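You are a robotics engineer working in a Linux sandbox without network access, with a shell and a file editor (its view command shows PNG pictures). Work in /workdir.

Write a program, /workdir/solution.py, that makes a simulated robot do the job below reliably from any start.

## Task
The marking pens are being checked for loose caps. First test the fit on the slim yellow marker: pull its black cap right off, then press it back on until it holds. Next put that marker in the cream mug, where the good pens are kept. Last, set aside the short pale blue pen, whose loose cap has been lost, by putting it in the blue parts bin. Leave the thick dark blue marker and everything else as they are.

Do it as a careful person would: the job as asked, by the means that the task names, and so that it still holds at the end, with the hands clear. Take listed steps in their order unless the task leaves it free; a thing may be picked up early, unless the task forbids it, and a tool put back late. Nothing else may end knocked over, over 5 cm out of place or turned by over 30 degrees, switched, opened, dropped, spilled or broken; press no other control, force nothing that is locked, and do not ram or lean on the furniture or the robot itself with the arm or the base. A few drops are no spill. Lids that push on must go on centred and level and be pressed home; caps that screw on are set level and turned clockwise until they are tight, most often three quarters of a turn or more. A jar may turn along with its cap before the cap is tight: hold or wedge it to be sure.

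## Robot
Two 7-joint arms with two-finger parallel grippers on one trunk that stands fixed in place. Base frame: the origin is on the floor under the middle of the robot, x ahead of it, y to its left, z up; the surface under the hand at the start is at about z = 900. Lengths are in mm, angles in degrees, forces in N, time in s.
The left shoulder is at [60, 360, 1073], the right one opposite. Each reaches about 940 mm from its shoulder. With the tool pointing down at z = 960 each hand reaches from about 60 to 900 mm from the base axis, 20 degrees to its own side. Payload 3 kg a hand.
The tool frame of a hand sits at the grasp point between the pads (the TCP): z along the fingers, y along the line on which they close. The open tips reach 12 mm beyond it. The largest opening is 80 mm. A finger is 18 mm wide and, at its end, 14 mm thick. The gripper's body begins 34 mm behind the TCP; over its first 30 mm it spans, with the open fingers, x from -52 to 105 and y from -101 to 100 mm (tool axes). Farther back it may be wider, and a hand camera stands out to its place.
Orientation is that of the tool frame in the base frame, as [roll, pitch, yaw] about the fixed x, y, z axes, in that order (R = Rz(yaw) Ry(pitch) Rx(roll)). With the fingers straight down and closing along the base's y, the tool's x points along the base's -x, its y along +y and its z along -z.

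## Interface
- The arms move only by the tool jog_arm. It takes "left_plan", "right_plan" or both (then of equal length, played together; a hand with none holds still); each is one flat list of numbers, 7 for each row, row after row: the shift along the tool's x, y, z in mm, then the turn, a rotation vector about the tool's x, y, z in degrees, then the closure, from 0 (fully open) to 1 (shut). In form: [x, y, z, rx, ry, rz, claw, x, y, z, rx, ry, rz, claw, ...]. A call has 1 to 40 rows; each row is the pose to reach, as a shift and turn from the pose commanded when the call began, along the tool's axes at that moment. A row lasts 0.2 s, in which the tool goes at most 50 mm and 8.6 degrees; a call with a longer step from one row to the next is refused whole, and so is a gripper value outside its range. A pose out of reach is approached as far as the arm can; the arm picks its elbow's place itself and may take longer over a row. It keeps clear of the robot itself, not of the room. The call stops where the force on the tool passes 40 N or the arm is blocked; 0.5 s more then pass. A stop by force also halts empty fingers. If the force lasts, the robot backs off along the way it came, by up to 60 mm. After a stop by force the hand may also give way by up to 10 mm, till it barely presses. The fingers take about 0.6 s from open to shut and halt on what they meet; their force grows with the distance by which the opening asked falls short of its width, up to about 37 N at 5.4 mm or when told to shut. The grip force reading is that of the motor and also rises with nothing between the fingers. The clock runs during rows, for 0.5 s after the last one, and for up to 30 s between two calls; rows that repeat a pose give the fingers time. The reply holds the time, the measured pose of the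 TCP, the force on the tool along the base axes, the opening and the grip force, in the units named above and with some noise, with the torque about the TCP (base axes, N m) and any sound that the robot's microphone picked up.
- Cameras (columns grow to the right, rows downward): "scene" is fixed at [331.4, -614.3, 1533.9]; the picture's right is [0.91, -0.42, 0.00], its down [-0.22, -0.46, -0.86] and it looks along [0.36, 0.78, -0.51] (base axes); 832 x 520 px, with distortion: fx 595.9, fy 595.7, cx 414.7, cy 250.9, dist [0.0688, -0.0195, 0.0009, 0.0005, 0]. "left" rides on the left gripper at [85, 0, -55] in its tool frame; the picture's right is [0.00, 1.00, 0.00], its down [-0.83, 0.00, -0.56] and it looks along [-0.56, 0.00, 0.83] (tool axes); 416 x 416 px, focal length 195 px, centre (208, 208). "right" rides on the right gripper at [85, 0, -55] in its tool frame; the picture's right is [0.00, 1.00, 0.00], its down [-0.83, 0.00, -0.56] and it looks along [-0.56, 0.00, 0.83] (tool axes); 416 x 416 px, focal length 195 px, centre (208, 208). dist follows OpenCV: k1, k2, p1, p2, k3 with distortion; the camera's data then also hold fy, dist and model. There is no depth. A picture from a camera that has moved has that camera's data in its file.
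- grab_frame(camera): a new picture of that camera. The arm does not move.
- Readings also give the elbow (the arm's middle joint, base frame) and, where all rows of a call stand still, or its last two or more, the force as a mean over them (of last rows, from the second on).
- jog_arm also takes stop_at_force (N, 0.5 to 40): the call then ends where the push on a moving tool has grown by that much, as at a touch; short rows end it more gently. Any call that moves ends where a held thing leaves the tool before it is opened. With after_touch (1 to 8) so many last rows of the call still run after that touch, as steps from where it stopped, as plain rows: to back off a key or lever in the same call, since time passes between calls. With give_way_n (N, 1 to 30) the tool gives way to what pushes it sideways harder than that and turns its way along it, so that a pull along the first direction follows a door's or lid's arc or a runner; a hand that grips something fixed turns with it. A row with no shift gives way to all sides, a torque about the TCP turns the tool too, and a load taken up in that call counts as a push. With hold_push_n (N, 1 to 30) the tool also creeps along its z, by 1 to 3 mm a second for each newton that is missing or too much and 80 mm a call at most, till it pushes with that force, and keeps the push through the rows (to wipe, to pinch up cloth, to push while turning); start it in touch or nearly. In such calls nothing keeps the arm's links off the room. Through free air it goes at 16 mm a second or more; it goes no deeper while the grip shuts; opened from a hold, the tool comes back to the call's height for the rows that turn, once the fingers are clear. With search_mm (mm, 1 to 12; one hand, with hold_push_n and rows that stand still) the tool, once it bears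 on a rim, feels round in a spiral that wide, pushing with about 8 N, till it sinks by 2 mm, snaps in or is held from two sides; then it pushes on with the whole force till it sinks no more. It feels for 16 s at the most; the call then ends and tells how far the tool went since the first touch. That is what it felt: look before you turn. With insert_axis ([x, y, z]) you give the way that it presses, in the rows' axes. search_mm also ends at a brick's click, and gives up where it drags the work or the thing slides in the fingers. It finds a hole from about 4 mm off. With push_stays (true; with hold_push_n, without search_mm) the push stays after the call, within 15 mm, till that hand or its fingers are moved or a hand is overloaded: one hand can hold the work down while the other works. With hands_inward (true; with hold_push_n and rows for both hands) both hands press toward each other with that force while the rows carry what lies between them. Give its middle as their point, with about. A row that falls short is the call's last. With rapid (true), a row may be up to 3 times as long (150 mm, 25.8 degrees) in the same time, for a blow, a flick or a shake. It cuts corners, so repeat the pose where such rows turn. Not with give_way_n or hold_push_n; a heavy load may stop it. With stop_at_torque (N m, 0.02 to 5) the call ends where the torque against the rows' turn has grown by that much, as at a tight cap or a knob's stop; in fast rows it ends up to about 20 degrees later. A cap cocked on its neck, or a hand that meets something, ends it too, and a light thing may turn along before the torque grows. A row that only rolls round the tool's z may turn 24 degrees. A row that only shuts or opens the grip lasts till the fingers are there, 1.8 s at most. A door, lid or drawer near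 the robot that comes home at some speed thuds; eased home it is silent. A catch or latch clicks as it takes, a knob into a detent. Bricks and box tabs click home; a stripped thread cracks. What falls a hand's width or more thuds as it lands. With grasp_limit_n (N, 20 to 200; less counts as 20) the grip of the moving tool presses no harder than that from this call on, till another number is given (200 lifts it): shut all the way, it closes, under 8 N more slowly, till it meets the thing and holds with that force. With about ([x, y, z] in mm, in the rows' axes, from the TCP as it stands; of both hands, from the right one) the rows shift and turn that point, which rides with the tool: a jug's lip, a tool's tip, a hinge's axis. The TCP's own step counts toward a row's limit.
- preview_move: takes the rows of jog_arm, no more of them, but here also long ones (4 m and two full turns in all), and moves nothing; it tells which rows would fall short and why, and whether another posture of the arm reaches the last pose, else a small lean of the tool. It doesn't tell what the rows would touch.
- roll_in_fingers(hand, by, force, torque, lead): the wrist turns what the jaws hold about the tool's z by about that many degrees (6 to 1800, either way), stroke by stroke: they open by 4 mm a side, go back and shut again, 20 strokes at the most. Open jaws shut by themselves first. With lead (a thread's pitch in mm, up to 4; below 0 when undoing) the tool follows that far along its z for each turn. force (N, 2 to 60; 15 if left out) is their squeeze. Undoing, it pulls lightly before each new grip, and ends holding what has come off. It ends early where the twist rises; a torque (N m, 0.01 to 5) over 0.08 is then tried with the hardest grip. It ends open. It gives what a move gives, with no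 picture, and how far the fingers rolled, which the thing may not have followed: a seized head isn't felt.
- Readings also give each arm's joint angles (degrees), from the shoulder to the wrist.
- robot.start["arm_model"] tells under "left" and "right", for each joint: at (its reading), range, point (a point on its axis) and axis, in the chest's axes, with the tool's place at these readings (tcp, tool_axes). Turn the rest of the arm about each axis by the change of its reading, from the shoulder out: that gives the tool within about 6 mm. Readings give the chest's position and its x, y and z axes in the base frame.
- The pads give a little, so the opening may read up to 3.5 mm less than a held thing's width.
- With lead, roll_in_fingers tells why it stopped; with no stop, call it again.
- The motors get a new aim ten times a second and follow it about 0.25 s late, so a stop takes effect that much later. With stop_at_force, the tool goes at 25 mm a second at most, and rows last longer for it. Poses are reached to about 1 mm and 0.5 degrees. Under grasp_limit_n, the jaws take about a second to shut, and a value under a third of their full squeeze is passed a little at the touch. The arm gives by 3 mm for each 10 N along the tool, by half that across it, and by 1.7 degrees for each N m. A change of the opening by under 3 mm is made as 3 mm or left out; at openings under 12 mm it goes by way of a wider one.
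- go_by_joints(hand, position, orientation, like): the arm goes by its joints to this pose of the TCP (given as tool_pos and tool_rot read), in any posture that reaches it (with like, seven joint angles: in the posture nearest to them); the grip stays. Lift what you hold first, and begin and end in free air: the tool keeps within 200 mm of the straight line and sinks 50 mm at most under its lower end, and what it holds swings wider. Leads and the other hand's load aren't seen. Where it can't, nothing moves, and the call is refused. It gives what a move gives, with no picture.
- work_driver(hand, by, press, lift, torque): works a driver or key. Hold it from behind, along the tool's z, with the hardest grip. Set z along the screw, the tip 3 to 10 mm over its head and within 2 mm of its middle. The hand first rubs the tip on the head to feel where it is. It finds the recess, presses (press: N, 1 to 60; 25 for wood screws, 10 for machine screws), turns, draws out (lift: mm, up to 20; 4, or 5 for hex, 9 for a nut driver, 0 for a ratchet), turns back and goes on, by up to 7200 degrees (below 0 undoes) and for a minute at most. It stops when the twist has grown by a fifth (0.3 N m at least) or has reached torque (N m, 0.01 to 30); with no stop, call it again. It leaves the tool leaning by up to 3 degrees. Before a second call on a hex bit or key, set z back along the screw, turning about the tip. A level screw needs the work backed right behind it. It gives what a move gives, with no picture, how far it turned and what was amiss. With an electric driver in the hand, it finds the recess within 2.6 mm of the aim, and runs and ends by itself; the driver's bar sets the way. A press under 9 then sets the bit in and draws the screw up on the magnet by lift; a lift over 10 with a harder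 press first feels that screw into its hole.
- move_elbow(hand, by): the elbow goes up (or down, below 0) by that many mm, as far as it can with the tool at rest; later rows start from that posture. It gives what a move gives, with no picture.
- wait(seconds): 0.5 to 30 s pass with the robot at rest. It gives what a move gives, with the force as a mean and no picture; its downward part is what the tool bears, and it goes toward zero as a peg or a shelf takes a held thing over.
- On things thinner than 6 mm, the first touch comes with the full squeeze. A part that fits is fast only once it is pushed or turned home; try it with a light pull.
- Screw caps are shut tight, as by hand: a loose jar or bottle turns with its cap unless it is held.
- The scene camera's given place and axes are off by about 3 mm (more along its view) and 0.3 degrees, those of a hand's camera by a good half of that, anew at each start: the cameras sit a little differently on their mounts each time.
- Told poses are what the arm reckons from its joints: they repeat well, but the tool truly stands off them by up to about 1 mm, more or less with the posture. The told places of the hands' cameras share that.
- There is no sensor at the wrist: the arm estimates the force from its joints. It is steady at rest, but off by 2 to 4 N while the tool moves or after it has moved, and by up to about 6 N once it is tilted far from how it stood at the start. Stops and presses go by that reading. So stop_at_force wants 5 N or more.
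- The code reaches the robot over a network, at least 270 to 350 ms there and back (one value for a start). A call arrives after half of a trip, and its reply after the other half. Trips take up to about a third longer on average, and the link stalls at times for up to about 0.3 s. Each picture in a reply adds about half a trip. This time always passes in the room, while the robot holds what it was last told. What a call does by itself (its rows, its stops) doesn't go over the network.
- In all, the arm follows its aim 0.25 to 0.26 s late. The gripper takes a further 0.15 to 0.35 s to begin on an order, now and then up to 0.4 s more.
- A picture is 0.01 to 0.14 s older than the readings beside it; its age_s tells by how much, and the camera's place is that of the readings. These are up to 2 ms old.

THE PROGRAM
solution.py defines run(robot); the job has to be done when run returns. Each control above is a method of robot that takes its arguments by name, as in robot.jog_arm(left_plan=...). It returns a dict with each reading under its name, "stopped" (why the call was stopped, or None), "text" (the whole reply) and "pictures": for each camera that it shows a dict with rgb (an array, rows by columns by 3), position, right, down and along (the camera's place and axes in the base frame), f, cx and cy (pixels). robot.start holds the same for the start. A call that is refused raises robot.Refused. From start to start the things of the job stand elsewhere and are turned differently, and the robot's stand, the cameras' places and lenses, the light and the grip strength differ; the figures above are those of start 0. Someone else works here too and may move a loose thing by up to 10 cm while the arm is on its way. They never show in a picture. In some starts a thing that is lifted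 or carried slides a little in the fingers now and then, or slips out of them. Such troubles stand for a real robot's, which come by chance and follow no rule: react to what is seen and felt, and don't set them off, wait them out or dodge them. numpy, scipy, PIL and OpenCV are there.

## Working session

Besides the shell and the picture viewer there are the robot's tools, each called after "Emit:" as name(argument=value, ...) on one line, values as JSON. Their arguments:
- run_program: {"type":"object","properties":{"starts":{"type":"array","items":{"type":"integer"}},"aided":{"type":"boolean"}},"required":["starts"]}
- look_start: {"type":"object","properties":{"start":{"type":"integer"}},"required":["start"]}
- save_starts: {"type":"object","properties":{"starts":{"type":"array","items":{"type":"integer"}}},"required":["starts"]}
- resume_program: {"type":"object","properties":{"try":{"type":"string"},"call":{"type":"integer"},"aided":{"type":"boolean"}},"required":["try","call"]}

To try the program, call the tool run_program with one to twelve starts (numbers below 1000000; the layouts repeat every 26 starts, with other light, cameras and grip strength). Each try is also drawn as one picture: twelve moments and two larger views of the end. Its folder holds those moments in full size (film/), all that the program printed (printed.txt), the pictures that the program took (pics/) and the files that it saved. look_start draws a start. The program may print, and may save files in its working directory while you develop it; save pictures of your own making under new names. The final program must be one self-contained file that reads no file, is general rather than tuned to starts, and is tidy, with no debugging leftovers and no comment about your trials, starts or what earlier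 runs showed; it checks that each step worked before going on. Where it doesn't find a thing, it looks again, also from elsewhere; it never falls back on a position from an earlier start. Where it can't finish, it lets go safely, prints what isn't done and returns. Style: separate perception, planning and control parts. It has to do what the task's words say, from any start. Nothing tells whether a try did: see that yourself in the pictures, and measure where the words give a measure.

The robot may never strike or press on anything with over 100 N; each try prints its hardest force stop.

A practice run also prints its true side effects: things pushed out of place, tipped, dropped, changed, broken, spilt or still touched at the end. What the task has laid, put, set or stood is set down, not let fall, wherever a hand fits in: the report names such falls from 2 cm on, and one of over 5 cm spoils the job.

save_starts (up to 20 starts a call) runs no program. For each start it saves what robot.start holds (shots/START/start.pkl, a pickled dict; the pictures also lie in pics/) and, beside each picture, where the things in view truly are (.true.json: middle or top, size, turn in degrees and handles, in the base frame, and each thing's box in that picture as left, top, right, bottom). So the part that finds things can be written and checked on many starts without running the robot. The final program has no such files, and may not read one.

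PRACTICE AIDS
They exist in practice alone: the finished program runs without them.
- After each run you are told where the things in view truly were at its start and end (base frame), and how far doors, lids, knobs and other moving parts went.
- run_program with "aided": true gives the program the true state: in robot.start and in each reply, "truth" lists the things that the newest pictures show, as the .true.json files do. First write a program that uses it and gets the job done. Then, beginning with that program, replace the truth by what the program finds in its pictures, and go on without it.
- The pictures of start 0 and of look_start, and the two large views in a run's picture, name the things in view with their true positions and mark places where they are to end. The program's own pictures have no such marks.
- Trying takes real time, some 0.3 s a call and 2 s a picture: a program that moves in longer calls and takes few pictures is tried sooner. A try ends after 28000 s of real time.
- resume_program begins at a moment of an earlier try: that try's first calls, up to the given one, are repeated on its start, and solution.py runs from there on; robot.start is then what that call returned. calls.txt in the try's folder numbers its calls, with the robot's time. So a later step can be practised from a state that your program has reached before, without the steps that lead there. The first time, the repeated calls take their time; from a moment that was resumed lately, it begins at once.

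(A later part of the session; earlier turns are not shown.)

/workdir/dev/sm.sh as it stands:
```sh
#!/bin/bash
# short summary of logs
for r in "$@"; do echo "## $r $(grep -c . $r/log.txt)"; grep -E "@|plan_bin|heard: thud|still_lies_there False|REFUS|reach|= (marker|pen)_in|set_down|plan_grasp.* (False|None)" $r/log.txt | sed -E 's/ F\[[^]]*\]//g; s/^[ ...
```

```bash
cd /workdir; dev/sm.sh runs/010*
```

```text
## runs/010_start27 115
p04 m@r[-16,0,5]t45 cap@r[-52,0,5]t45|p05 m@l[0,-0,38]t45 m@r[-16,0,5]t45 cap@l[-0,-0,2]t45 cap@r[-52,0,4]t45|p06 m@r[-16,-0,5]t45 cap@l[-0,-0,3]t45|p07 m@l[-0,-0,38]t45 m@r[-17,0,4]t45 cap@l[0,-0,2]t45 cap@r[-53,0,4]t45|p08 m@l[-0,-0,38]t0 cap@l[-0,-0,2]t0|= marker_in_mug 389|= plan_bin_entry [851,71,963,-74,21,14] ov25 fall 25|p13 pen@r[-2,-0,3]t134|p14 pen@l[0,-0,25]t134 pen@r[-2,-0,2]t134|p15 pen@l[0,-0,26]t155|= pen_in_bin 1076
## runs/010_start28 115
p04 m@r[-18,-0,4]t44 cap@r[-54,-1,3]t44|p05 m@l[-0,-0,37]t44 m@r[-18,-0,4]t44 cap@l[-2,-0,1]t44 cap@r[-54,-0,2]t44|p06 m@r[-19,-0,4]t44 cap@l[-1,0,2]t44|p07 m@l[-0,-0,37]t44 m@r[-18,-0,4]t44 cap@l[-1,-0,2]t44 cap@r[-54,0,3]t44|p08 m@l[-1,0,37]t1 cap@l[-2,0,2]t1|= marker_in_mug 326|= plan_bin_entry [846,137,961,-93,27,14] ov25 fall 24|p13 pen@r[-4,-0,2]t135|p14 pen@l[0,-0,26]t135 pen@r[-4,0,3]t135|p15 pen@l[-0,-0,26]t149|= pen_in_bin 751
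## runs/010_start35 115
p04 m@r[-19,0,2]t45 cap@r[-54,-0,2]t45|p05 m@l[-1,-1,37]t45 m@r[-19,0,2]t45 cap@l[-1,-0,2]t45 cap@r[-55,-0,2]t45|p06 m@r[-19,-0,2]t45 cap@l[-1,-1,2]t45|p07 m@l[-1,-0,37]t45 m@r[-20,0,3]t45 cap@l[-1,-0,1]t45 cap@r[-55,0,3]t45|p08 m@l[-1,-0,37]t0 cap@l[-1,-0,2]t0|= marker_in_mug 531|= plan_bin_entry [845,44,964,-128,22,8] ov25 fall 26|p13 pen@r[-3,-0,2]t135|p14 pen@l[-0,-1,27]t134 pen@r[-2,0,2]t134|p15 pen@l[-0,0,25]t157|= pen_in_bin 708
## runs/010_start36 133
p04 m@r[-20,-0,5]t45 cap@r[-55,-1,5]t45|p05 m@l[1,-0,37]t45 m@r[-20,-0,4]t45 cap@l[1,-0,2]t45 cap@r[-55,-0,4]t45|p06 m@r[-20,-0,5]t45 cap@l[0,-0,1]t45|p07 m@l[0,0,37]t45 m@r[-20,-0,4]t45 cap@l[0,0,1]t45 cap@r[-56,-0,5]t45|p08 m@l[1,0,38]t0 cap@l[1,0,2]t0|= marker_in_mug 381|= plan_bin_entry [845,156,965,-83,16,9] ov25 fall 27|= still_lies_there False|p16 pen@r[-2,-0,3]t135|p17 pen@l[-0,0,26]t135 pen@r[-3,-0,2]t135|p18 pen@l[-0,-0,26]t162|= pen_in_bin 757
## runs/010_start39 181
p09 m@r[-19,-0,9]t50 cap@r[-54,-1,11]t50|p10 m@l[4,-0,37]t50 m@r[-18,0,8]t50 cap@l[7,-0,2]t50 cap@r[-53,0,11]t50|p11 m@r[-19,-0,8]t50 cap@l[6,0,2]t50|p12 m@l[2,-0,53]t50 m@r[-19,0,8]t50 cap@l[6,0,1]t50 cap@r[-70,0,11]t50|p13 m@l[2,0,33]t51 m@r[-18,-0,7]t51 cap@l[7,-0,-2]t51 cap@r[-53,0,11]t51|p14 m@l[4,0,38]t51 m@r[-18,-0,8]t51 cap@l[7,0,1]t51 cap@r[-54,-0,11]t51|p15 m@l[4,-0,37]t5 cap@l[6,0,2]t5|= marker_in_mug 370|= plan_bin_entry [897,129,979,4,18,-16] ov18 fall 35|= still_lies_there False|p24 pen@r[-2,-0,2]t135|p25 pen@l[2,-0,33]t135 pen@r[-3,0,4]t135|117 t253 L[707,87,1116] w0 r[439,-210,1320] w44 STOP heard: thud|= pen_in_bin 275
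## runs/010_start43 136
p06 m@r[-18,-0,3]t45 cap@r[-53,-0,3]t45|p07 m@l[0,-0,37]t45 m@r[-17,0,4]t45 cap@l[0,0,1]t45 cap@r[-53,-0,4]t45|p08 m@r[-17,0,4]t45 cap@l[-0,0,1]t45|p09 m@l[-0,-0,37]t45 m@r[-17,0,3]t45 cap@l[0,-0,1]t45 cap@r[-53,0,4]t45|p10 m@l[0,-0,37]t0 cap@l[0,-0,1]t0|= marker_in_mug 413|= plan_bin_entry [822,-17,962,59,16,-23] ov25 fall 25|p15 pen@r[-2,0,3]t135|p16 pen@l[0,0,26]t135 pen@r[-2,-0,3]t135|84 t175 L[779,40,1096] w0 r[440,-210,1319] w45 STOP heard: thud, thud|= pen_in_bin 607
## runs/010_start46 133
p04 m@r[-19,-0,4]t45 cap@r[-54,-0,4]t45|p05 m@l[1,-0,37]t45 m@r[-19,0,5]t45 cap@l[1,0,1]t45 cap@r[-54,-0,5]t45|p06 m@r[-18,-0,4]t45 cap@l[0,0,1]t45|p07 m@l[0,0,37]t45 m@r[-18,-0,4]t45 cap@l[0,0,2]t45 cap@r[-54,-0,4]t45|p08 m@l[0,-0,37]t0 cap@l[1,-0,1]t0|= marker_in_mug 466|= plan_bin_entry [950,188,996,-7,36,-6] ov11 fall 50|= still_lies_there False|p16 pen@r[-1,0,3]t135|p17 pen@l[-0,0,40]t135 pen@r[-1,-0,2]t135|p18 pen@l[-0,-0,39]t143|= pen_in_bin 860
## runs/010_start47 1016
12 t27 l[480,299,1259] w79 R[691,59,1033] w0 STOP heard: thud|p06 m@r[-18,-0,4]t45 cap@r[-54,-0,4]t45|p07 m@l[0,-0,37]t45 m@r[-19,0,4]t45 cap@l[0,-0,2]t45 cap@r[-54,0,4]t45|p08 m@r[-18,0,4]t45 cap@l[-0,-0,2]t45|p09 m@l[-0,-1,37]t45 m@r[-19,0,4]t45 cap@l[-0,-1,1]t45 cap@r[-54,0,4]t45|p10 m@l[-0,-1,37]t0 cap@l[-0,-1,2]t0|= marker_in_mug 484|= plan_bin_entry [881,77,977,0,18,-14] ov18 fall 33|= still_lies_there False|77 t180 L[584,221,1198] w27 R[638,-31,1041] w0 STOP heard: thud
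```

```bash
cd /workdir && ls && wc -l src/* dev/* && cat mk.sh && cat src/0_head* && cat src/1_perc*
```

```text
dev
mk.sh
pics
runs
shots
solution.py
src
start0
     120 src/0_head.py
     389 src/1_perc.py
     288 src/2_plan.py
     489 src/3_control.py
      38 dev/base.py
      23 dev/bin1.py
      22 dev/col.py
      11 dev/dbg.py
      33 dev/e1.py
      27 dev/e2.py
      16 dev/e3.py
      36 dev/e4.py
      23 dev/e5.py
      14 dev/hand.py
      17 dev/hand2.py
      28 dev/ld.py
    8842 dev/m0.png
    9289 dev/m1.png
    9633 dev/m2.png
    8920 dev/m3.png
      12 dev/mont.py
       6 dev/o1.txt
       6 dev/o2.txt
      50 dev/opt.py
      59 dev/opt2.py
      11 dev/pm.py
       3 dev/sm.sh
      11 dev/sub.py
       8 dev/t1.py
      28 dev/t2.py
      24 dev/t3.py
      10 dev/t4.py
       7 dev/t5.py
       6 dev/t6.py
      14 dev/t7.py
       9 dev/t8.py
      14 dev/tr.py
      17 dev/util.py
      56 dev/wrap.py
       6 dev/x1.py
    8430 dev/z.png
   47045 total
#!/bin/bash
cd /workdir; cat src/*.py "$@" > solution.py; python3 -c "import ast;ast.parse(open('solution.py').read())"
"""Test the yellow marker's cap, stand the marker in the mug, put the pale pen in the bin.

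The right hand takes each pen off the bench and the left hand takes it over by one end, so
that it can be lowered end first onto the floor of the mug or the bin.

Parts: known shapes, geometry, perception, planning, control, and the job itself.
Lengths are in mm, angles in degrees and forces in N.
"""
from collections import namedtuple
from functools import partial
from itertools import product

import cv2
import numpy as np
from scipy.ndimage import maximum_filter
from scipy.spatial.transform import Rotation

# ======================================================================================
# Known shapes
# ======================================================================================

BENCH_Z = 900.0
WORK_AREA = ((380.0, 1060.0), (-520.0, 620.0))
SHOULDER = {"left": np.array([60.0, 360.0, 1073.0]), "right": np.array([60.0, -360.0, 1073.0])}
PAD_CORNER = (11.1, 8.0, -6.1)  # where a pad meets its finger; y counts from the pad's face
FINGERTIP = 12.0

# A pen is a coloured barrel with a head, the cap or the bare nib, in front of it. Along its
# axis from the barrel's middle, it is picked up at `grip`, and the other hand takes the end
# that lies at `end`.
PenKind = namedtuple("PenKind", "name colour radius barrel head grip end")
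MARKER = PenKind("yellow marker", "yellow", 8.5, 63.0, 33.0, -6.0, 64.5)
FLUX_PEN = PenKind("pale blue pen", "pale", 10.5, 56.0, 21.0, 17.0, -28.0)
MARKER_LENGTH, FLUX_LENGTH = MARKER.barrel + MARKER.head, FLUX_PEN.barrel + FLUX_PEN.head

MUG_RADIUS, MUG_RIM_Z, MUG_FLOOR_Z = 39.0, 995.0, 907.5
BIN_HALF_LENGTH, BIN_HALF_WIDTH = 117.5, 75.0
BIN_RIM_Z, BIN_LIP_Z, BIN_FLOOR_Z = 1025.0, 975.0, 903.5

# centre: middle of the barrel; axis: from the tail to the cap or nib.
Pen = namedtuple("Pen", "centre axis")
# centre: on the bench; yaw: toward the mug's handle, or from the bin's low front to its back.
Vessel = namedtuple("Vessel", "centre yaw")

# ======================================================================================
# Geometry
# ======================================================================================

UP = np.array([0.0, 0.0, 1.0])


class Pose(namedtuple("Pose", "position rotation")):
    """A tool frame in the base frame."""

    def to_base(self, points):
        return self.position + np.asarray(points, float) @ self.rotation.T

    def to_tool(self, points):
        return (np.asarray(points, float) - self.position) @ self.rotation

    def advanced(self, distance):
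        return Pose(self.to_base([0.0, 0.0, distance]), self.rotation)

    def at_height(self, z):
        return Pose(np.array([self.position[0], self.position[1], z]), self.rotation)


Hand = namedtuple("Hand", "pose opening")


def unit(vector):
    return np.asarray(vector, float) / np.linalg.norm(vector)


def wrap(angle):
    return (angle + 180.0) % 360.0 - 180.0


def heading(angle):
    return np.array([np.cos(np.radians(angle)), np.sin(np.radians(angle)), 0.0])


def bearing(vector):
    return float(np.degrees(np.arctan2(vector[1], vector[0])))


def turn(axis, angle):
    return Rotation.from_euler(axis, angle, degrees=True).as_matrix()


def ramp(value, low, high):
    return np.clip((value - low) / (high - low), 0.0, 1.0)


def circle(radius, z, count=24):
    angles = np.linspace(0.0, 2 * np.pi, count, endpoint=False)
    return np.c_[radius * np.cos(angles), radius * np.sin(angles), np.full(count, z)]


def corners(low, high):
    return np.array(list(product(*zip(low, high))), float)


def climb(score, start, steps, rounds):
    """Maximise score by a pattern search whose steps are halved `rounds` times."""
    best, steps = np.array(start, float), np.array(steps, float)
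    top = score(best)
    for _ in range(rounds):
        for _ in range(12):
            before = top
            for shift in np.vstack([np.diag(steps), -np.diag(steps)]):
                value = score(best + shift)
                if value > top:
                    best, top = best + shift, value
            if top == before:
                break
        steps = steps / 2
    return best, top


# ======================================================================================
# Perception
# ======================================================================================

class View:
    """One picture, undistorted and white-balanced, with a mask of what the hand leaves free."""

    def __init__(self, picture, hand=None, gains=None, mount_error=(0.0, 0.0, 0.0)):
        self.axes = np.array([picture["right"], picture["down"], picture["along"]], float)
        self.position = np.array(picture["position"], float) + np.asarray(mount_error) @ self.axes
        self.hand = hand
        self.focal = np.array([picture["f"], picture.get("fy", picture["f"])], float)
        self.middle = np.array([picture["cx"], picture["cy"]], float) - 0.5
        rgb = np.ascontiguousarray(picture["rgb"][:, :, :3])
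        if "dist" in picture:
            matrix = np.array([[self.focal[0], 0, self.middle[0]],
                               [0, self.focal[1], self.middle[1]], [0, 0, 1]])
            rgb = cv2.undistort(rgb, matrix, np.array(picture["dist"], float))
        rgb = cv2.GaussianBlur(rgb.astype(np.float32), (0, 0), 0.7)
        self.free = (rgb.max(axis=2) > 0).astype(np.float32)
        if hand is not None:
            self._hide_hand()
        bench = self._bench_colour(rgb)
        self.gains = bench.mean() / bench * [0.98, 1.0, 1.02] if gains is None else gains
        self.rgb = (rgb * self.gains).astype(np.float32)
        self.value = self.rgb.max(axis=2)
        self.bench_level = float(bench.mean())
        self._maps = {}

    def _hide_hand(self):
        gap = self.hand.opening / 2 - 1.5
        parts = [corners((-30, -150, -50), (22, 150, -32))]
        for side in (1, -1):
            tip = corners((-11, gap, -14), (11, gap + 18, 15)) * [1, side, 1]
            root = corners((-13, gap + 9, -36), (13, gap + 34, -19)) * [1, side, 1]
            parts.append(np.vstack([tip, root]))
        for part in parts:
            pixels = np.round(self.project(self.hand.pose.to_base(part))).astype(np.int32)
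            cv2.fillConvexPoly(self.free, cv2.convexHull(pixels), 0.0)
        self.free[max(pixels[:, 1].max(), 0):] = 0.0

    def _bench_colour(self, rgb):
        rows, columns = np.nonzero(self.free[::4, ::4])
        colours = rgb[::4, ::4][rows, columns]
        on_bench = in_work_area(self.on_level(np.c_[columns, rows] * 4.0, BENCH_Z))
        on_bench &= np.ptp(colours, axis=1) < 0.45 * colours.max(axis=1)
        colours = colours[on_bench] if on_bench.sum() > 200 else colours
        level = colours.mean(axis=1)
        low, high = np.percentile(level, [15, 65])
        return np.maximum(np.median(colours[(level >= low) & (level <= high)], axis=0), 1.0)

    def project(self, points):
        seen = (np.asarray(points) - self.position) @ self.axes.T
        pixels = seen[..., :2] / np.maximum(seen[..., 2:], 1e-3) * self.focal + self.middle
        return np.clip(pixels, -3000.0, 3000.0)

    def on_level(self, pixels, z):
        rays = np.c_[(pixels - self.middle) / self.focal, np.ones(len(pixels))] @ self.axes
        return self.position + rays * ((z - self.position[2]) / np.minimum(rays[:, 2:], -1e-3))

    @staticmethod
    def sample(image, pixels):
        grid = np.ascontiguousarray(pixels, np.float32).reshape(-1, 1, 2)
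        values = np.concatenate([cv2.remap(image, grid[i:i + 30000], None, cv2.INTER_LINEAR)
                                 for i in range(0, len(grid), 30000)])
        return values.reshape(pixels.shape[:-1] + image.shape[2:])

    def at(self, image, points):
        return self.sample(image, self.project(points))

    def likeness(self, colour):
        """How well each pixel fits the named colour, from 0 to 1."""
        if colour not in self._maps:
            self._maps[colour] = self._rate(colour).astype(np.float32)
        return self._maps[colour]

    def _rate(self, colour):
        red, green, blue = np.moveaxis(self.rgb / (self.value[..., None] + 4.0), 2, 0)
        level = self.value / self.bench_level
        if colour == "yellow":
            strength = (np.minimum(red, green) - blue) * self.value
            return ramp(strength, 12, 75) * ramp(green - red, -0.2, -0.1) * ramp(green - red, 0.3, 0.2) \
                * ramp(np.minimum(red, green) - blue, 0.15, 0.3)
        if colour == "pale":
            return ramp(level, 1.3, 2.3) * ramp(red - blue, 0.25, 0.12)
        if colour == "green":
            return ramp(green - red, 0.12, 0.22) * ramp(green - blue, 0.08, 0.16) * ramp(level, 0.5, 0.8)
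        if colour == "blue":
            return ramp(blue - red, 0.28, 0.5) * ramp(green - red, 0.02, 0.1)
        return ramp(red - blue, 0.05, 0.15) * ramp(red - blue, 0.56, 0.44) \
            * ramp(red - green, 0.17, 0.11) * ramp(level, 0.8, 1.3)

    def outline_contrast(self, colour, points, reach=1.5):
        """Colour just inside the points' convex outline less that just outside, and the share seen."""
        hull = cv2.convexHull(self.project(points).astype(np.float32))[:, 0]
        ring = np.vstack([hull, hull[:1]])
        run = np.r_[0.0, np.cumsum(np.linalg.norm(np.diff(ring, axis=0), axis=1))]
        if len(hull) < 3 or run[-1] < 8:
            return 0.0, 0.0
        stations = (np.arange(120) + 0.5) * run[-1] / 120
        side = np.minimum(np.searchsorted(run, stations) - 1, len(hull) - 1)
        along = np.diff(ring, axis=0)[side] / np.maximum(np.diff(run)[side, None], 1e-6)
        edge = ring[side] + along * (stations - run[side])[:, None]
        outward = along[:, ::-1] * [1, -1]
        pixels = edge + np.array([-1, -0.4, 0.4, 1])[:, None, None] * reach * outward
        seen = self.sample(self.free, pixels).min(axis=0)
        contrast = np.array([0.5, 0.5, -0.5, -0.5]) @ self.sample(self.likeness(colour), pixels)
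        return float((contrast * seen).mean()), float(seen.mean())


def find_mount_error(view):
    """How far a hand camera is off its told place, along its own axes, from its own two pads."""
    x, y, z = PAD_CORNER
    reach = np.linspace(2.0, 15.0, 10)[:, None]
    edges = [([x, y, z] + reach * [0, 0, 1], np.array([0.0, 0.8, 0.0])),
             ([x, y, z] + reach * [-1, 0, 0], np.array([0.0, 0.6, -0.6]))]
    pad, finger = (np.vstack([(line + sign * across + [0, view.hand.opening / 2, 0]) * [1, side, 1]
                              for line, across in edges for side in (1, -1)]) for sign in (-1, 1))
    pad, finger = view.hand.pose.to_base(pad), view.hand.pose.to_base(finger)
    shade = np.log(view.value + 25.0)

    def score(error):
        shift = np.asarray(error) @ view.axes
        return float((view.at(shade, finger - shift) - view.at(shade, pad - shift)).mean())
    start = max(product(np.arange(-6.0, 6.1, 1.5), repeat=3), key=score)
    error, contrast = climb(score, start, [0.75] * 3, 4)
    return error if contrast > 0.2 else np.zeros(3)


def in_work_area(points):
    (x0, x1), (y0, y1) = WORK_AREA
    return (points[..., 0] > x0) & (points[..., 0] < x1) & (points[..., 1] > y0) & (points[..., 1] < y1)


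def fit_outline(views, colour, shape, start, steps, reaches=(6.0, 3.0, 1.5)):
    """Move shape(parameters) until its outline lies on the colour's edge in all views.

    Returns the parameters and the mean contrast along the visible outline."""
    best, steps = np.array(start, float), np.array(steps, float)
    for reach in reaches:
        def score(parameters):
            points = shape(parameters)
            return sum(view.outline_contrast(colour, points, reach)[0] for view in views)
        best, _ = climb(score, best, steps * reach, 3)
    contrast, seen = np.sum([view.outline_contrast(colour, shape(best), 3.0) for view in views], axis=0)
    return best, contrast / max(seen, 0.7)


# ---- pens ----

def barrel_points(kind, pen, tapered=True):
    half, radius = kind.barrel / 2, kind.radius
    tail = radius - (3.0 if tapered else 1.0)
    rings = np.vstack([circle(tail, -half), circle(radius, 6 - half), circle(radius, half)])
    side = unit(np.cross(pen.axis, [0.3, 0.2, 1.0]))
    return pen.centre + rings @ np.array([side, np.cross(pen.axis, side), pen.axis])


def lying_pen(kind, parameters):
    return Pen(np.array([parameters[0], parameters[1], BENCH_Z + kind.radius]), heading(parameters[2]))


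def fit_lying_pen(view, kind, pen, tapered=True, reaches=(3.0, 1.5)):
    pixel = np.linalg.norm(pen.centre - view.position) / view.focal[0]
    best, quality = fit_outline([view], kind.colour,
                                lambda p: barrel_points(kind, lying_pen(kind, p), tapered),
                                [pen.centre[0], pen.centre[1], bearing(pen.axis)],
                                [0.6 * pixel, 0.6 * pixel, 1.2 * pixel], reaches)
    return lying_pen(kind, best), quality


def head_evidence(view, kind, pen):
    """How much the strip ahead of the barrel, where the cap or nib is, differs from the bench."""
    across = np.cross(UP, pen.axis)
    stations = pen.centre + np.outer(kind.barrel / 2 + np.linspace(4, kind.head - 2, 14), pen.axis)
    strip = stations[:, None] + np.outer(np.linspace(-0.45, 0.45, 5) * kind.radius, across)
    beside = stations[:, None] + np.outer([-22, -18, -15, 15, 18, 22], across)
    bench = np.median(view.at(view.value, beside)) + 5.0
    difference = np.log((view.at(view.value, strip) + 5.0) / bench)
    return float((np.minimum(np.abs(difference), 0.7) * view.at(view.free, strip)).mean())


def colour_match(view, kind, pen):
    """From 0 to 1; low for look-alikes such as a sponge's side, a display, a label or a lilac cap."""
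    grid = np.array(list(product(np.linspace(-1, 1, 15), np.linspace(-1, 1, 7))))
    axes = np.array([pen.axis, np.cross(UP, pen.axis)])
    around = pen.centre + (grid * [0.5 * kind.barrel + 14, kind.radius + 10]) @ axes
    if kind.colour == "yellow":
        return float(ramp(view.at(view.likeness("green"), around).mean(), 0.1, 0.03))
    body = pen.centre + (grid * [0.45 * kind.barrel, 0.7 * kind.radius]) @ axes
    red, green, blue = view.at(view.rgb, body).mean(axis=0)
    bluish = (2 * blue - red - green) / blue
    tip = pen.centre + np.outer(kind.barrel / 2 + np.linspace(0.55, 1.1, 8) * kind.head, pen.axis)
    tip_colours = view.at(view.rgb, tip)
    brass = (tip_colours[:, 0] - tip_colours[:, 2]).max() / view.bench_level
    return float(max(ramp(bluish, -0.05, 0.05), ramp(brass, 0.15, 0.4) * ramp(bluish, -0.14, -0.08))
                 * ramp(bluish, 0.45, 0.3) * ramp(view.at(view.likeness("blue"), around).mean(), 0.14, 0.06))


def find_pens(view, kind):
    """Pens of this kind that lie on the bench, as (quality, pen), the best first."""
    mask = ((view.likeness(kind.colour) > 0.5) & (view.free > 0.5)).astype(np.uint8)
    mask = cv2.morphologyEx(mask, cv2.MORPH_CLOSE, np.ones((5, 5), np.uint8))
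    found = []
    for contour in cv2.findContours(mask, cv2.RETR_EXTERNAL, cv2.CHAIN_APPROX_NONE)[0]:
        if len(contour) < 14:
            continue
        outline = view.on_level(contour[:, 0].astype(float), BENCH_Z + kind.radius)
        middle, size, angle = cv2.minAreaRect(outline[:, :2].astype(np.float32))
        if not (in_work_area(np.array(middle)) and 0.7 < max(size) / kind.barrel < 1.6
                and 0.8 < min(size) / kind.radius < 3.8):
            continue
        guess = lying_pen(kind, [*middle, angle if size[0] > size[1] else angle + 90])
        pen, _ = fit_lying_pen(view, kind, guess, tapered=False)
        reverse = Pen(pen.centre, -pen.axis)
        if head_evidence(view, kind, reverse) > head_evidence(view, kind, pen):
            pen = reverse
        pen, quality = fit_lying_pen(view, kind, pen, reaches=(1.5,))
        quality *= colour_match(view, kind, pen)
        if quality > 0.35:
            found.append((quality, pen))
    return sorted(found, key=lambda item: -item[0])


def still_lies_there(view, kind, pen):
    """Whether a view from just above the pen shows it where it was measured."""
    seen, quality = fit_lying_pen(view, kind, pen)
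    shift = seen.centre - pen.centre
    return quality > 0.3 and abs(shift @ np.cross(UP, pen.axis)) < 6.0 and abs(shift @ pen.axis) < 14.0


def locate_pen(views, kind):
    """Places of the pen that the views suggest, ordered by how well all of them agree."""
    sightings = [item for view in views for item in find_pens(view, kind)]

    def support(item):
        return item[0] + sum(quality for quality, other in sightings
                             if np.linalg.norm(other.centre - item[1].centre) < 15)
    places = []
    for _, pen in sorted(sightings, key=support, reverse=True):
        if all(np.linalg.norm(pen.centre - other.centre) > 25 for other in places):
            places.append(pen)
    return places


# ---- mug and bin ----

MUG_SHAPE = np.vstack([circle(MUG_RADIUS, MUG_RIM_Z, 36), circle(MUG_RADIUS - 1.5, BENCH_Z + 8, 36),
                       circle(MUG_RADIUS - 5, BENCH_Z, 36)])
MUG_HANDLE = np.array([[52, 0, 979], [62, 0, 976], [69, 0, 967], [72, 0, 955], [69, 0, 943],
                       [62, 0, 934], [52, 0, 929]], float)
BIN_SHAPE = np.vstack([corners((-half_length + cut, -half_width + 4 - cut, z), (half_length - cut, half_width - 4 + cut, z))
                       for half_length, half_width, z in ((BIN_HALF_LENGTH, BIN_HALF_WIDTH, BIN_RIM_Z),
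                                                          (BIN_HALF_LENGTH - 4, BIN_HALF_WIDTH - 4, BENCH_Z))
                       for cut in (0, 4)])


def placed(points, vessel):
    return points @ turn("z", vessel.yaw).T + [vessel.centre[0], vessel.centre[1], 0.0]


def vessel_at(x, y, yaw=0.0):
    return Vessel(np.array([x, y, BENCH_Z]), float(yaw))


def filled_places(views, colour, radius, top, count):
    """Places on the bench where an upright cylinder would have this colour in most views."""
    x, y = np.meshgrid(np.arange(*WORK_AREA[0], 10.0), np.arange(*WORK_AREA[1], 10.0), indexing="ij")
    inside = np.vstack([circle(radius, z, 7) for z in np.linspace(BENCH_Z + 12, top - 8, 3)])
    points = np.stack([x, y, 0 * x], axis=-1)[:, :, None] + inside
    votes = np.zeros(x.shape)
    for view in views:
        seen = view.at(view.free, points)
        filled = (view.at(view.likeness(colour), points) * seen + 0.35 * (1 - seen)).mean(axis=2)
        votes += np.log(filled + 0.08)
    peaks = np.argwhere(votes == maximum_filter(votes, 7))
    peaks = sorted(map(tuple, peaks), key=lambda peak: -votes[peak])[:count]
    return [(x[peak], y[peak]) for peak in peaks]


def handle_yaw(views, centre):
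    def evidence(yaw):
        total = 0.0
        for view in views:
            body = cv2.convexHull(view.project(placed(MUG_SHAPE, Vessel(centre, 0))).astype(np.float32))
            pixels = view.project(placed(MUG_HANDLE, Vessel(centre, yaw)))
            clear = [cv2.pointPolygonTest(body, (float(u), float(v)), True) < -1.5 for u, v in pixels]
            match = view.sample(view.likeness("cream"), pixels) * \
                ramp(view.sample(view.value, pixels) / view.bench_level, 1.3, 1.9)
            total += ((match - 0.5) * view.sample(view.free, pixels) * clear).sum()
        return total
    return float(max(np.arange(-180, 180, 4.0), key=evidence))


def fit_mug(views, centre, reaches=(6.0, 3.0, 1.5)):
    best, quality = fit_outline(views, "cream", lambda p: MUG_SHAPE + [p[0], p[1], 0.0],
                                centre[:2], [1.5, 1.5], reaches)
    return np.array([best[0], best[1], BENCH_Z]), quality


def find_mug(views):
    fits = [fit_mug(views, place) for place in filled_places(views, "cream", 28, MUG_RIM_Z, 6)]
    centre, quality = max(fits, key=lambda fit: fit[1])
    return Vessel(centre, handle_yaw(views, centre)) if quality > 0.3 else None


def bin_faces():
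    length, width = BIN_HALF_LENGTH - 2, BIN_HALF_WIDTH - 2
    return [corners((-length, side, BENCH_Z), (length, side, BIN_RIM_Z)) for side in (-width, width)] + [
        corners((length, -width, BENCH_Z), (length, width, BIN_RIM_Z)),
        corners((-length, -width, BENCH_Z), (-length, width, BIN_LIP_Z)),
        corners((-length, -width, BENCH_Z), (length, width, BENCH_Z))]


def front_evidence(view, vessel):
    """How well the picture agrees with this end being the low, labelled front."""
    def paint(image, points, value):
        pixels = np.round(view.project(placed(points, vessel))).astype(np.int32)
        cv2.fillConvexPoly(image, cv2.convexHull(pixels), value)
    gaps = np.zeros(view.free.shape, np.float32)
    paint(gaps, BIN_SHAPE, 1.0)
    gaps = cv2.erode(gaps, np.ones((5, 5), np.uint8))
    for face in bin_faces():
        paint(gaps, face, 0.0)
    if (view.position - vessel.centre) @ heading(vessel.yaw) < -BIN_HALF_LENGTH:
        paint(gaps, corners((-116, -45, 938), (-116, 45, 962)), 1.0)
    return float((gaps * view.free * (0.5 - view.likeness("blue"))).sum())


def fit_bin(views, start, reaches=(6.0, 3.0, 1.5)):
    best, quality = fit_outline(views, "blue", lambda p: placed(BIN_SHAPE, vessel_at(*p)),
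                                start, [1.5, 1.5, 1.0], reaches)
    return vessel_at(*best), quality


def orient_bin(views, vessel):
    return max((vessel, Vessel(vessel.centre, wrap(vessel.yaw + 180))),
               key=lambda option: sum(front_evidence(view, option) for view in views))


def find_bin(views):
    fits = [fit_bin(views, (x, y, yaw), (14.0, 6.0))
            for x, y in filled_places(views, "blue", 55, BIN_RIM_Z, 2) for yaw in (0, 45, 90, 135)]
    vessel, _ = max(fits, key=lambda fit: fit[1])
    vessel, quality = fit_bin(views, (*vessel.centre[:2], vessel.yaw))
    return orient_bin(views, vessel) if quality > 0.3 else None




def displacement(before, after):
    """How far a vessel's corners have moved at most."""
    swing = np.radians(abs(wrap(after.yaw - before.yaw))) * BIN_HALF_LENGTH
    return float(np.linalg.norm(after.centre - before.centre) + swing)


# ---- checks ----

def area_of(view, image, outline):
    """The area, in pixels, that a likeness image covers within the outline of these points."""
    inside = np.zeros(view.free.shape, np.float32)
    cv2.fillConvexPoly(inside, cv2.convexHull(np.round(view.project(outline)).astype(np.int32)), 1.0)
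    return float((image * inside * view.free).sum())


def marker_in_mug(view, mug):
    red, green, blue = np.moveaxis(view.rgb / (view.value[..., None] + 4.0), 2, 0)
    yellow = ramp(np.minimum(red, green) - blue, 0.4, 0.5) * ramp(green - red, -0.25, -0.15)
    dark = ramp(view.value / view.bench_level, 0.8, 0.6)
    return area_of(view, np.maximum(yellow, dark), placed(circle(MUG_RADIUS - 7, MUG_RIM_Z), mug))


def pen_in_bin(view, parts_bin):
    length, width = BIN_HALF_LENGTH - 8, BIN_HALF_WIDTH - 8
    floor = corners((-length, -width, BIN_FLOOR_Z), (length, width, BIN_FLOOR_Z + 20))
    pale = (1 - view.likeness("blue")) * ramp(view.value / view.bench_level, 0.6, 1.0)
    return area_of(view, pale, placed(floor, parts_bin))


def bare_spot(views, mug, near):
    """The emptiest patch of bench near a given place."""
    patch = np.vstack([circle(radius, BENCH_Z, int(radius)) for radius in range(5, 75, 7)])

    def clutter(spot):
        share = sum((np.abs(np.log((view.at(view.value, patch + spot) + 1) / view.bench_level)) > 0.5).mean()
                    for view in views)
        return share + ramp(np.linalg.norm((mug.centre - spot)[:2]), 210, 140) \
            + np.linalg.norm(spot - near) / 3000
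    return min((near + [x, y, 0.0] for x in range(-80, 41, 20) for y in range(-120, 41, 20)), key=clutter)
```

```bash
cd /workdir && cat src/2_plan.py
```

```text
# ======================================================================================
# Planning
# ======================================================================================

GRASP_Z, LAST_LOOK_Z, LOOK_Z, TRAVEL_Z, HIGH_Z = 913.0, 955.0, 1035.0, 1060.0, 1125.0
MAX_STRETCH = 713.0
YAW_MIDDLE, YAW_PLAY = {"left": -52.0, "right": 52.0}, 147.0
ALLOWED_FALL = 49.0

# `direct` tells whether the pen can go straight on to the other hand from this grasp.
Grasp = namedtuple("Grasp", "side pose opening direct")
# `overlap` is how much of the pen's tail lies between the left fingers; `made_for` is the bin's place.
BinPlan = namedtuple("BinPlan", "entry overlap made_for")
CAP_OVERLAP, TAIL_OVERLAPS = 27.0, (25.0, 18.0, 11.0)


def leaned(lean):
    return Rotation.from_rotvec([lean[1], -lean[0], 0.0], degrees=True).as_matrix()


def pointing_down(position, yaw, lean=(0.0, 0.0)):
    """Fingers down with the camera facing `yaw`, then leaned to point toward the vector `lean`."""
    return Pose(np.array(position, float), leaned(lean) @ turn("z", yaw) @ turn("y", 180))


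def outward(side, position):
    return bearing(position - SHOULDER[side])


def coordinates(side, pose):
    """Position, yaw and lean of a pose, the yaw unwrapped about the middle of the wrist's travel."""
    fingers = pose.rotation[:, 2]
    lean = np.degrees(np.arccos(np.clip(-fingers[2], -1, 1))) * heading(bearing(fingers))[:2]
    middle = outward(side, pose.position) + YAW_MIDDLE[side]
    yaw = middle + wrap(bearing(-(leaned(lean).T @ pose.rotation)[:, 0]) - middle)
    return np.r_[pose.position, yaw, lean]


def path_between(side, start, goal, steps):
    """Poses along the straight line, which turn the wrist the way that stays within its travel."""
    first, last = coordinates(side, start), coordinates(side, goal)
    return [pointing_down(c[:3], c[3], c[4:]) for c in np.linspace(first, last, steps + 1)[1:]]


def steps_between(side, start, goal, stride):
    change = coordinates(side, goal) - coordinates(side, start)
    swing = np.hypot(change[3], np.linalg.norm(change[4:])) * 1.2
    return int(max(np.linalg.norm(change[:3]) / stride, swing / 7.5)) + 1


def stretch(side, positions, fingers):
    """Distance from the shoulder to the wrist, for tool positions and one finger direction."""
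    flange = positions - 207.0 * fingers - SHOULDER[side]
    along = flange @ fingers
    return np.hypot(along, np.sqrt(np.maximum((flange ** 2).sum(axis=-1) - along ** 2, 0)) - 88.0)


def wrist_turn(side, pose):
    return abs(coordinates(side, pose)[3] - outward(side, pose.position) - YAW_MIDDLE[side])


def reachable(side, pose):
    return stretch(side, pose.position, pose.rotation[:, 2]) < MAX_STRETCH \
        and wrist_turn(side, pose) < YAW_PLAY


def within_reach(side, pose):
    """The pose, drawn toward the shoulder as far as the arm's length demands."""
    while stretch(side, pose.position, pose.rotation[:, 2]) > MAX_STRETCH:
        pose = Pose(pose.position - 5.0 * heading(outward(side, pose.position)), pose.rotation)
    return pose


# ---- clearance ----

def box_surface(low, high, spacing):
    ticks = [np.linspace(a, b, int((b - a) / spacing) + 2) for a, b in zip(low, high)]
    grid = np.stack(np.meshgrid(*ticks), axis=-1).reshape(-1, 3)
    return grid[((grid == low) | (grid == high)).any(axis=1)]


def tube_surface(radius, z0, z1, spacing):
    return np.vstack([circle(radius, z, int(2 * np.pi * radius / spacing) + 2)
                      for z in np.linspace(z0, z1, int((z1 - z0) / spacing) + 2)])


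def hand_surface(opening, spacing):
    """Points on the hand, drawn out backward so that they also cover its way in."""
    finger, back = opening / 2 + 14.0, -170.0
    boxes = [(-10, 10, finger, FINGERTIP, -34), (-11, 11, finger + 12, -18, -34),
             (-20, 20, 101, -34, back), (-53, -20, 17, -43, back), (20, 70, 6, -66, back),
             (70, 97, 13, -45, back), (97, 107, 13, -53, back)]
    return np.vstack([box_surface((x0, -half, rear), (x1, half, front), spacing)
                      for x0, x1, half, front, rear in boxes] + [tube_surface(45, back, -100, spacing)])


class Ground:
    """Heights of the bench, the mug and the bin, the last two widened by a margin."""

    CORNER, SIZE = np.array([0, -900]), (1400, 1800)

    def __init__(self, mug, parts_bin, margin):
        self.height = np.full(self.SIZE, BENCH_Z, np.float32)
        length, width = BIN_HALF_LENGTH, BIN_HALF_WIDTH
        blocks = [(parts_bin, -length, length, -width, width, BIN_FLOOR_Z),
                  (parts_bin, -length, 4 - length, -width, width, BIN_LIP_Z),
                  (mug, 0, 77, -7, 7, MUG_RIM_Z - 10),
                  (parts_bin, length - 15, length, -width, width, BIN_RIM_Z - 10),
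                  (parts_bin, length - 4, length, -width, width, BIN_RIM_Z)]
        for y0, y1, inner in ((width - 4, width, width - 15), (4 - width, -width, 15 - width)):
            blocks += [(parts_bin, -length, length, y0, y1, BIN_RIM_Z),
                       (parts_bin, -length, 4 - length, inner, y1, BIN_RIM_Z)]
        for vessel, x0, x1, y0, y1, top in blocks:
            self._raise(placed(corners((x0, y0, 0), (x1, y1, 0)), vessel), top, margin)
        self._raise(placed(circle(MUG_RADIUS, 0), mug), MUG_RIM_Z, margin)

    def _raise(self, outline, top, margin):
        widened = (outline[:, None] + circle(margin, 0, 12)).reshape(-1, 3)
        cells = np.round(widened[:, :2] - self.CORNER).astype(np.int32)[:, ::-1]
        layer = cv2.fillConvexPoly(np.zeros_like(self.height), cv2.convexHull(cells.copy()), top)
        np.maximum(self.height, layer, out=self.height)

    def lowest(self, places, rotation, points):
        """The height to which a tool with these surface points can sink at each place."""
        offsets = points @ rotation.T
        offsets = offsets[offsets[:, 2] < BIN_RIM_Z - BENCH_Z]
        starts = np.round(np.atleast_2d(places)[:, :2] - self.CORNER).astype(int) @ [self.SIZE[1], 1]
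        shifts = np.round(offsets[:, :2]).astype(int) @ [self.SIZE[1], 1]
        heights = self.height.take(starts[:, None] + shifts, mode="clip")
        return (heights - offsets[:, 2].astype(np.float32)).max(axis=1)

    def clears(self, pose, points):
        return self.lowest(pose.position, pose.rotation, points)[0] <= pose.position[2]


# ---- picking up and handing over ----

def plan_grasp(kind, pen, mug, parts_bin):
    """The plainest grasp from above that an arm reaches and that keeps off the mug and the bin.

    Beside an obstacle the hand comes down off the pen's axis or askew with its fingers wider;
    they draw the pen in as they shut."""
    grounds = {margin: Ground(mug, parts_bin, margin) for margin in (12.0, 6.0)}
    options = []
    for side, flip, slide, offset, skew, margin in product(
            ("right", "left"), (1, -1), (0, -8, 8, -16, 16, -28, 28),
            (0, -6, 6, -12, 12, -18, 18, -23, 23), (0, -15, 15, -30, 30), grounds):
        station = kind.grip + slide
        if -kind.barrel / 2 + 8 < station < kind.barrel / 2 + 8:
            direct = side == "right" and flip == 1 and abs(slide) <= 8 and abs(skew) <= 15
            cost = 200 * (not direct) + abs(slide) + abs(offset) + abs(skew) + 40 * (margin < 10)
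            options.append((cost, side, flip, station, offset, skew, margin, direct))
    for _, side, flip, station, offset, skew, margin, direct in sorted(options):
        yaw = bearing(pen.axis * flip * kind.end) + skew
        place = pen.centre + station * pen.axis + offset * heading(yaw + 90)
        pose = pointing_down([place[0], place[1], GRASP_Z], yaw)
        opening = min(2 * (kind.radius + abs(offset)) + 18 + 0.4 * abs(skew), 80.0)
        if reachable(side, pose) and reachable(side, pose.at_height(LOOK_Z)) \
                and grounds[margin].clears(pose, hand_surface(opening, 8.0)):
            return Grasp(side, pose, opening, direct)
    return None


def pen_look_pose(grasp):
    ahead = grasp.pose.to_base([-25.0, 0.0, 0.0])
    return within_reach(grasp.side, Pose(ahead, grasp.pose.rotation).at_height(LOOK_Z + 10))


def giving_pose(station):
    """The right hand, leaned so that the pen's free end points up and to the left."""
    return pointing_down([station[0], station[1], 1045.0], 90.0, (0.0, 45.0))


def handover_station(marker):
    """A place beside the marker's own, where both arms reach well and the bench below is free."""
    return np.array([np.clip(marker.centre[0] - 50, 540, 660), np.clip(marker.centre[1] - 10, -60, 60), 0.0])


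def taking_pose(giver, end, overlap):
    """The left hand in line with the pen, its fingertips `overlap` past the end (in the giver's frame)."""
    facing = np.array([[0.0, 0.0, 1.0], [0.0, -1.0, 0.0], [1.0, 0.0, 0.0]])
    return Pose(giver.to_base(end), giver.rotation @ facing).advanced(overlap - FINGERTIP)


def plan_relay(kind, pen, grasp, spot):
    """Where to lay the pen again so that the right hand can take it for the handover."""
    yaw = bearing(-grasp.pose.rotation[:, 0]) - bearing(pen.axis * kind.end)
    poses = [pointing_down([spot[0], spot[1], GRASP_Z], yaw + wanted) for wanted in (40, 120)]
    return min(poses, key=lambda pose: wrist_turn(grasp.side, pose))


# ---- putting down ----

def plan_mug_entry(mug, parts_bin):
    """The left hand upright over the mug's rim, turned so that it keeps clear of the bin."""
    surface = hand_surface(26.0, 8.0)
    surface = surface[surface[:, 2] < -30]
    poses = [pointing_down([mug.centre[0], mug.centre[1], MUG_RIM_Z - 12], yaw)
             for yaw in sorted(range(-150, 61, 15), key=lambda yaw: abs(yaw + 40))]
    for margin in (25.0, 12.0, 5.0):
        ground = Ground(mug, parts_bin, margin)
        for pose in poses:
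            if reachable("left", pose) and ground.clears(pose, surface):
                return pose
    return None


def bin_look_pose(parts_bin, back=170.0):
    yaw = outward("left", parts_bin.centre)
    place = parts_bin.centre - back * heading(yaw) + 330.0 * UP
    return within_reach("left", pointing_down(place, yaw, 8.0 * heading(yaw)[:2]))


def bin_check_pose(parts_bin):
    """The left hand turned round, so that its camera looks down into the bin from beyond the wrist."""
    away = outward("left", parts_bin.centre)
    place = parts_bin.centre - 60.0 * heading(away) + 240.0 * UP
    return within_reach("left", pointing_down(place, away - 175.0, 28.0 * heading(away)[:2]))


def fall_height(pose, overlap):
    """How far the middle of the pale pen is above the height at which it rests in the bin."""
    middle = pose.advanced(FINGERTIP - overlap + FLUX_LENGTH / 2)
    return float(middle.position[2] - BIN_FLOOR_Z - FLUX_PEN.radius)


def deepest_bin_pose(ground, parts_bin, overlap):
    """The reachable pose of the left hand that brings the pen, held by its tail, lowest in the bin."""
    nib = FINGERTIP - overlap + FLUX_LENGTH
    away = outward("left", parts_bin.centre)

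    def surface(spacing):
        return np.vstack([hand_surface(32.0, spacing), tube_surface(11, 0, nib - FLUX_PEN.head, spacing),
                          tube_surface(4, nib - FLUX_PEN.head, nib, spacing)])

    def rate(places, yaw, lean, points):
        rotation = pointing_down(parts_bin.centre, yaw, lean).rotation
        fingers = rotation[:, 2]
        tcp = np.c_[places, ground.lowest(places, rotation, points)]
        landing = (tcp + nib * fingers - parts_bin.centre) @ turn("z", parts_bin.yaw)
        outside = np.maximum(np.abs(landing[:, :2]) - [BIN_HALF_LENGTH - 15, BIN_HALF_WIDTH - 12], 0)
        longest = np.maximum(stretch("left", tcp, fingers), stretch("left", tcp - 130 * fingers, fingers))
        penalty = 3 * np.maximum(longest - MAX_STRETCH, 0) + 10 * outside.sum(axis=1) \
            + 3 * max(abs(yaw - away - YAW_MIDDLE["left"]) - YAW_PLAY + 7, 0) \
            + 0.35 * max(np.linalg.norm(lean) - 40, 0)
        return -(tcp[:, 2] + (nib - FLUX_LENGTH / 2) * fingers[2] + penalty), tcp

    grid = np.array(list(product(range(-112, 113, 8), range(-64, 65, 8), [0])))
    places, coarse, fine, seeds = placed(grid, parts_bin)[:, :2], surface(10.0), surface(4.0), []
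    for yaw, tilt, veer in product(np.arange(-190, 86, 12.5) + away, (8, 18, 28, 38, 48), (-30, 0, 30)):
        lean = tilt * heading(away + veer)[:2]
        scores, _ = rate(places, yaw, lean, coarse)
        seeds.append((scores.max(), *places[scores.argmax()], yaw, *lean))

    def score(c):
        return rate(c[None, :2], c[2], c[3:], fine)[0][0]
    best, _ = max((climb(score, seed[1:], [4, 4, 6, 5, 5], 4) for seed in sorted(seeds)[-24:]),
                  key=lambda fit: fit[1])
    return pointing_down(rate(best[None, :2], best[2], best[3:], fine)[1][0], best[2], best[3:])


def plan_bin_entry(mug, parts_bin, overlaps):
    """The firmest hold and the most room round the hand that still bring the pen well down."""
    for overlap, margin in product(overlaps, (11.0, 6.0)):
        entry = deepest_bin_pose(Ground(mug, parts_bin, margin), parts_bin, overlap)
        if fall_height(entry, overlap) < 36.0:
            break
    return BinPlan(entry, overlap, parts_bin)


def above_bin(entry, overlap):
    """The entry pose, drawn back along the fingers until the nib is above the bin's rim."""
    rise = BIN_RIM_Z + 15.0 - entry.advanced(FINGERTIP - overlap + FLUX_LENGTH).position[2]
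    return within_reach("left", entry.advanced(rise / entry.rotation[2, 2]))


def route_past_mug(start, goal, mug):
    """Poses of the left hand that lead to the goal without carrying the pen over the mug."""
    first, last = (pose.advanced(40.0).position * [1, 1, 0] for pose in (start, goal))
    course, centre = last - first, mug.centre * [1, 1, 0]
    share = float(np.clip((centre - first) @ course / max(course @ course, 1.0), 0.0, 1.0))
    miss = first + share * course - centre
    if not 0.1 < share < 0.95 or np.linalg.norm(miss) > 90.0:
        return [goal]
    via = path_between("left", start, goal, 20)[int(20 * share) - 1]
    detour = 100.0 * heading(bearing(course) - 90) - miss
    return [within_reach("left", Pose(via.position + detour, via.rotation)), goal]
```

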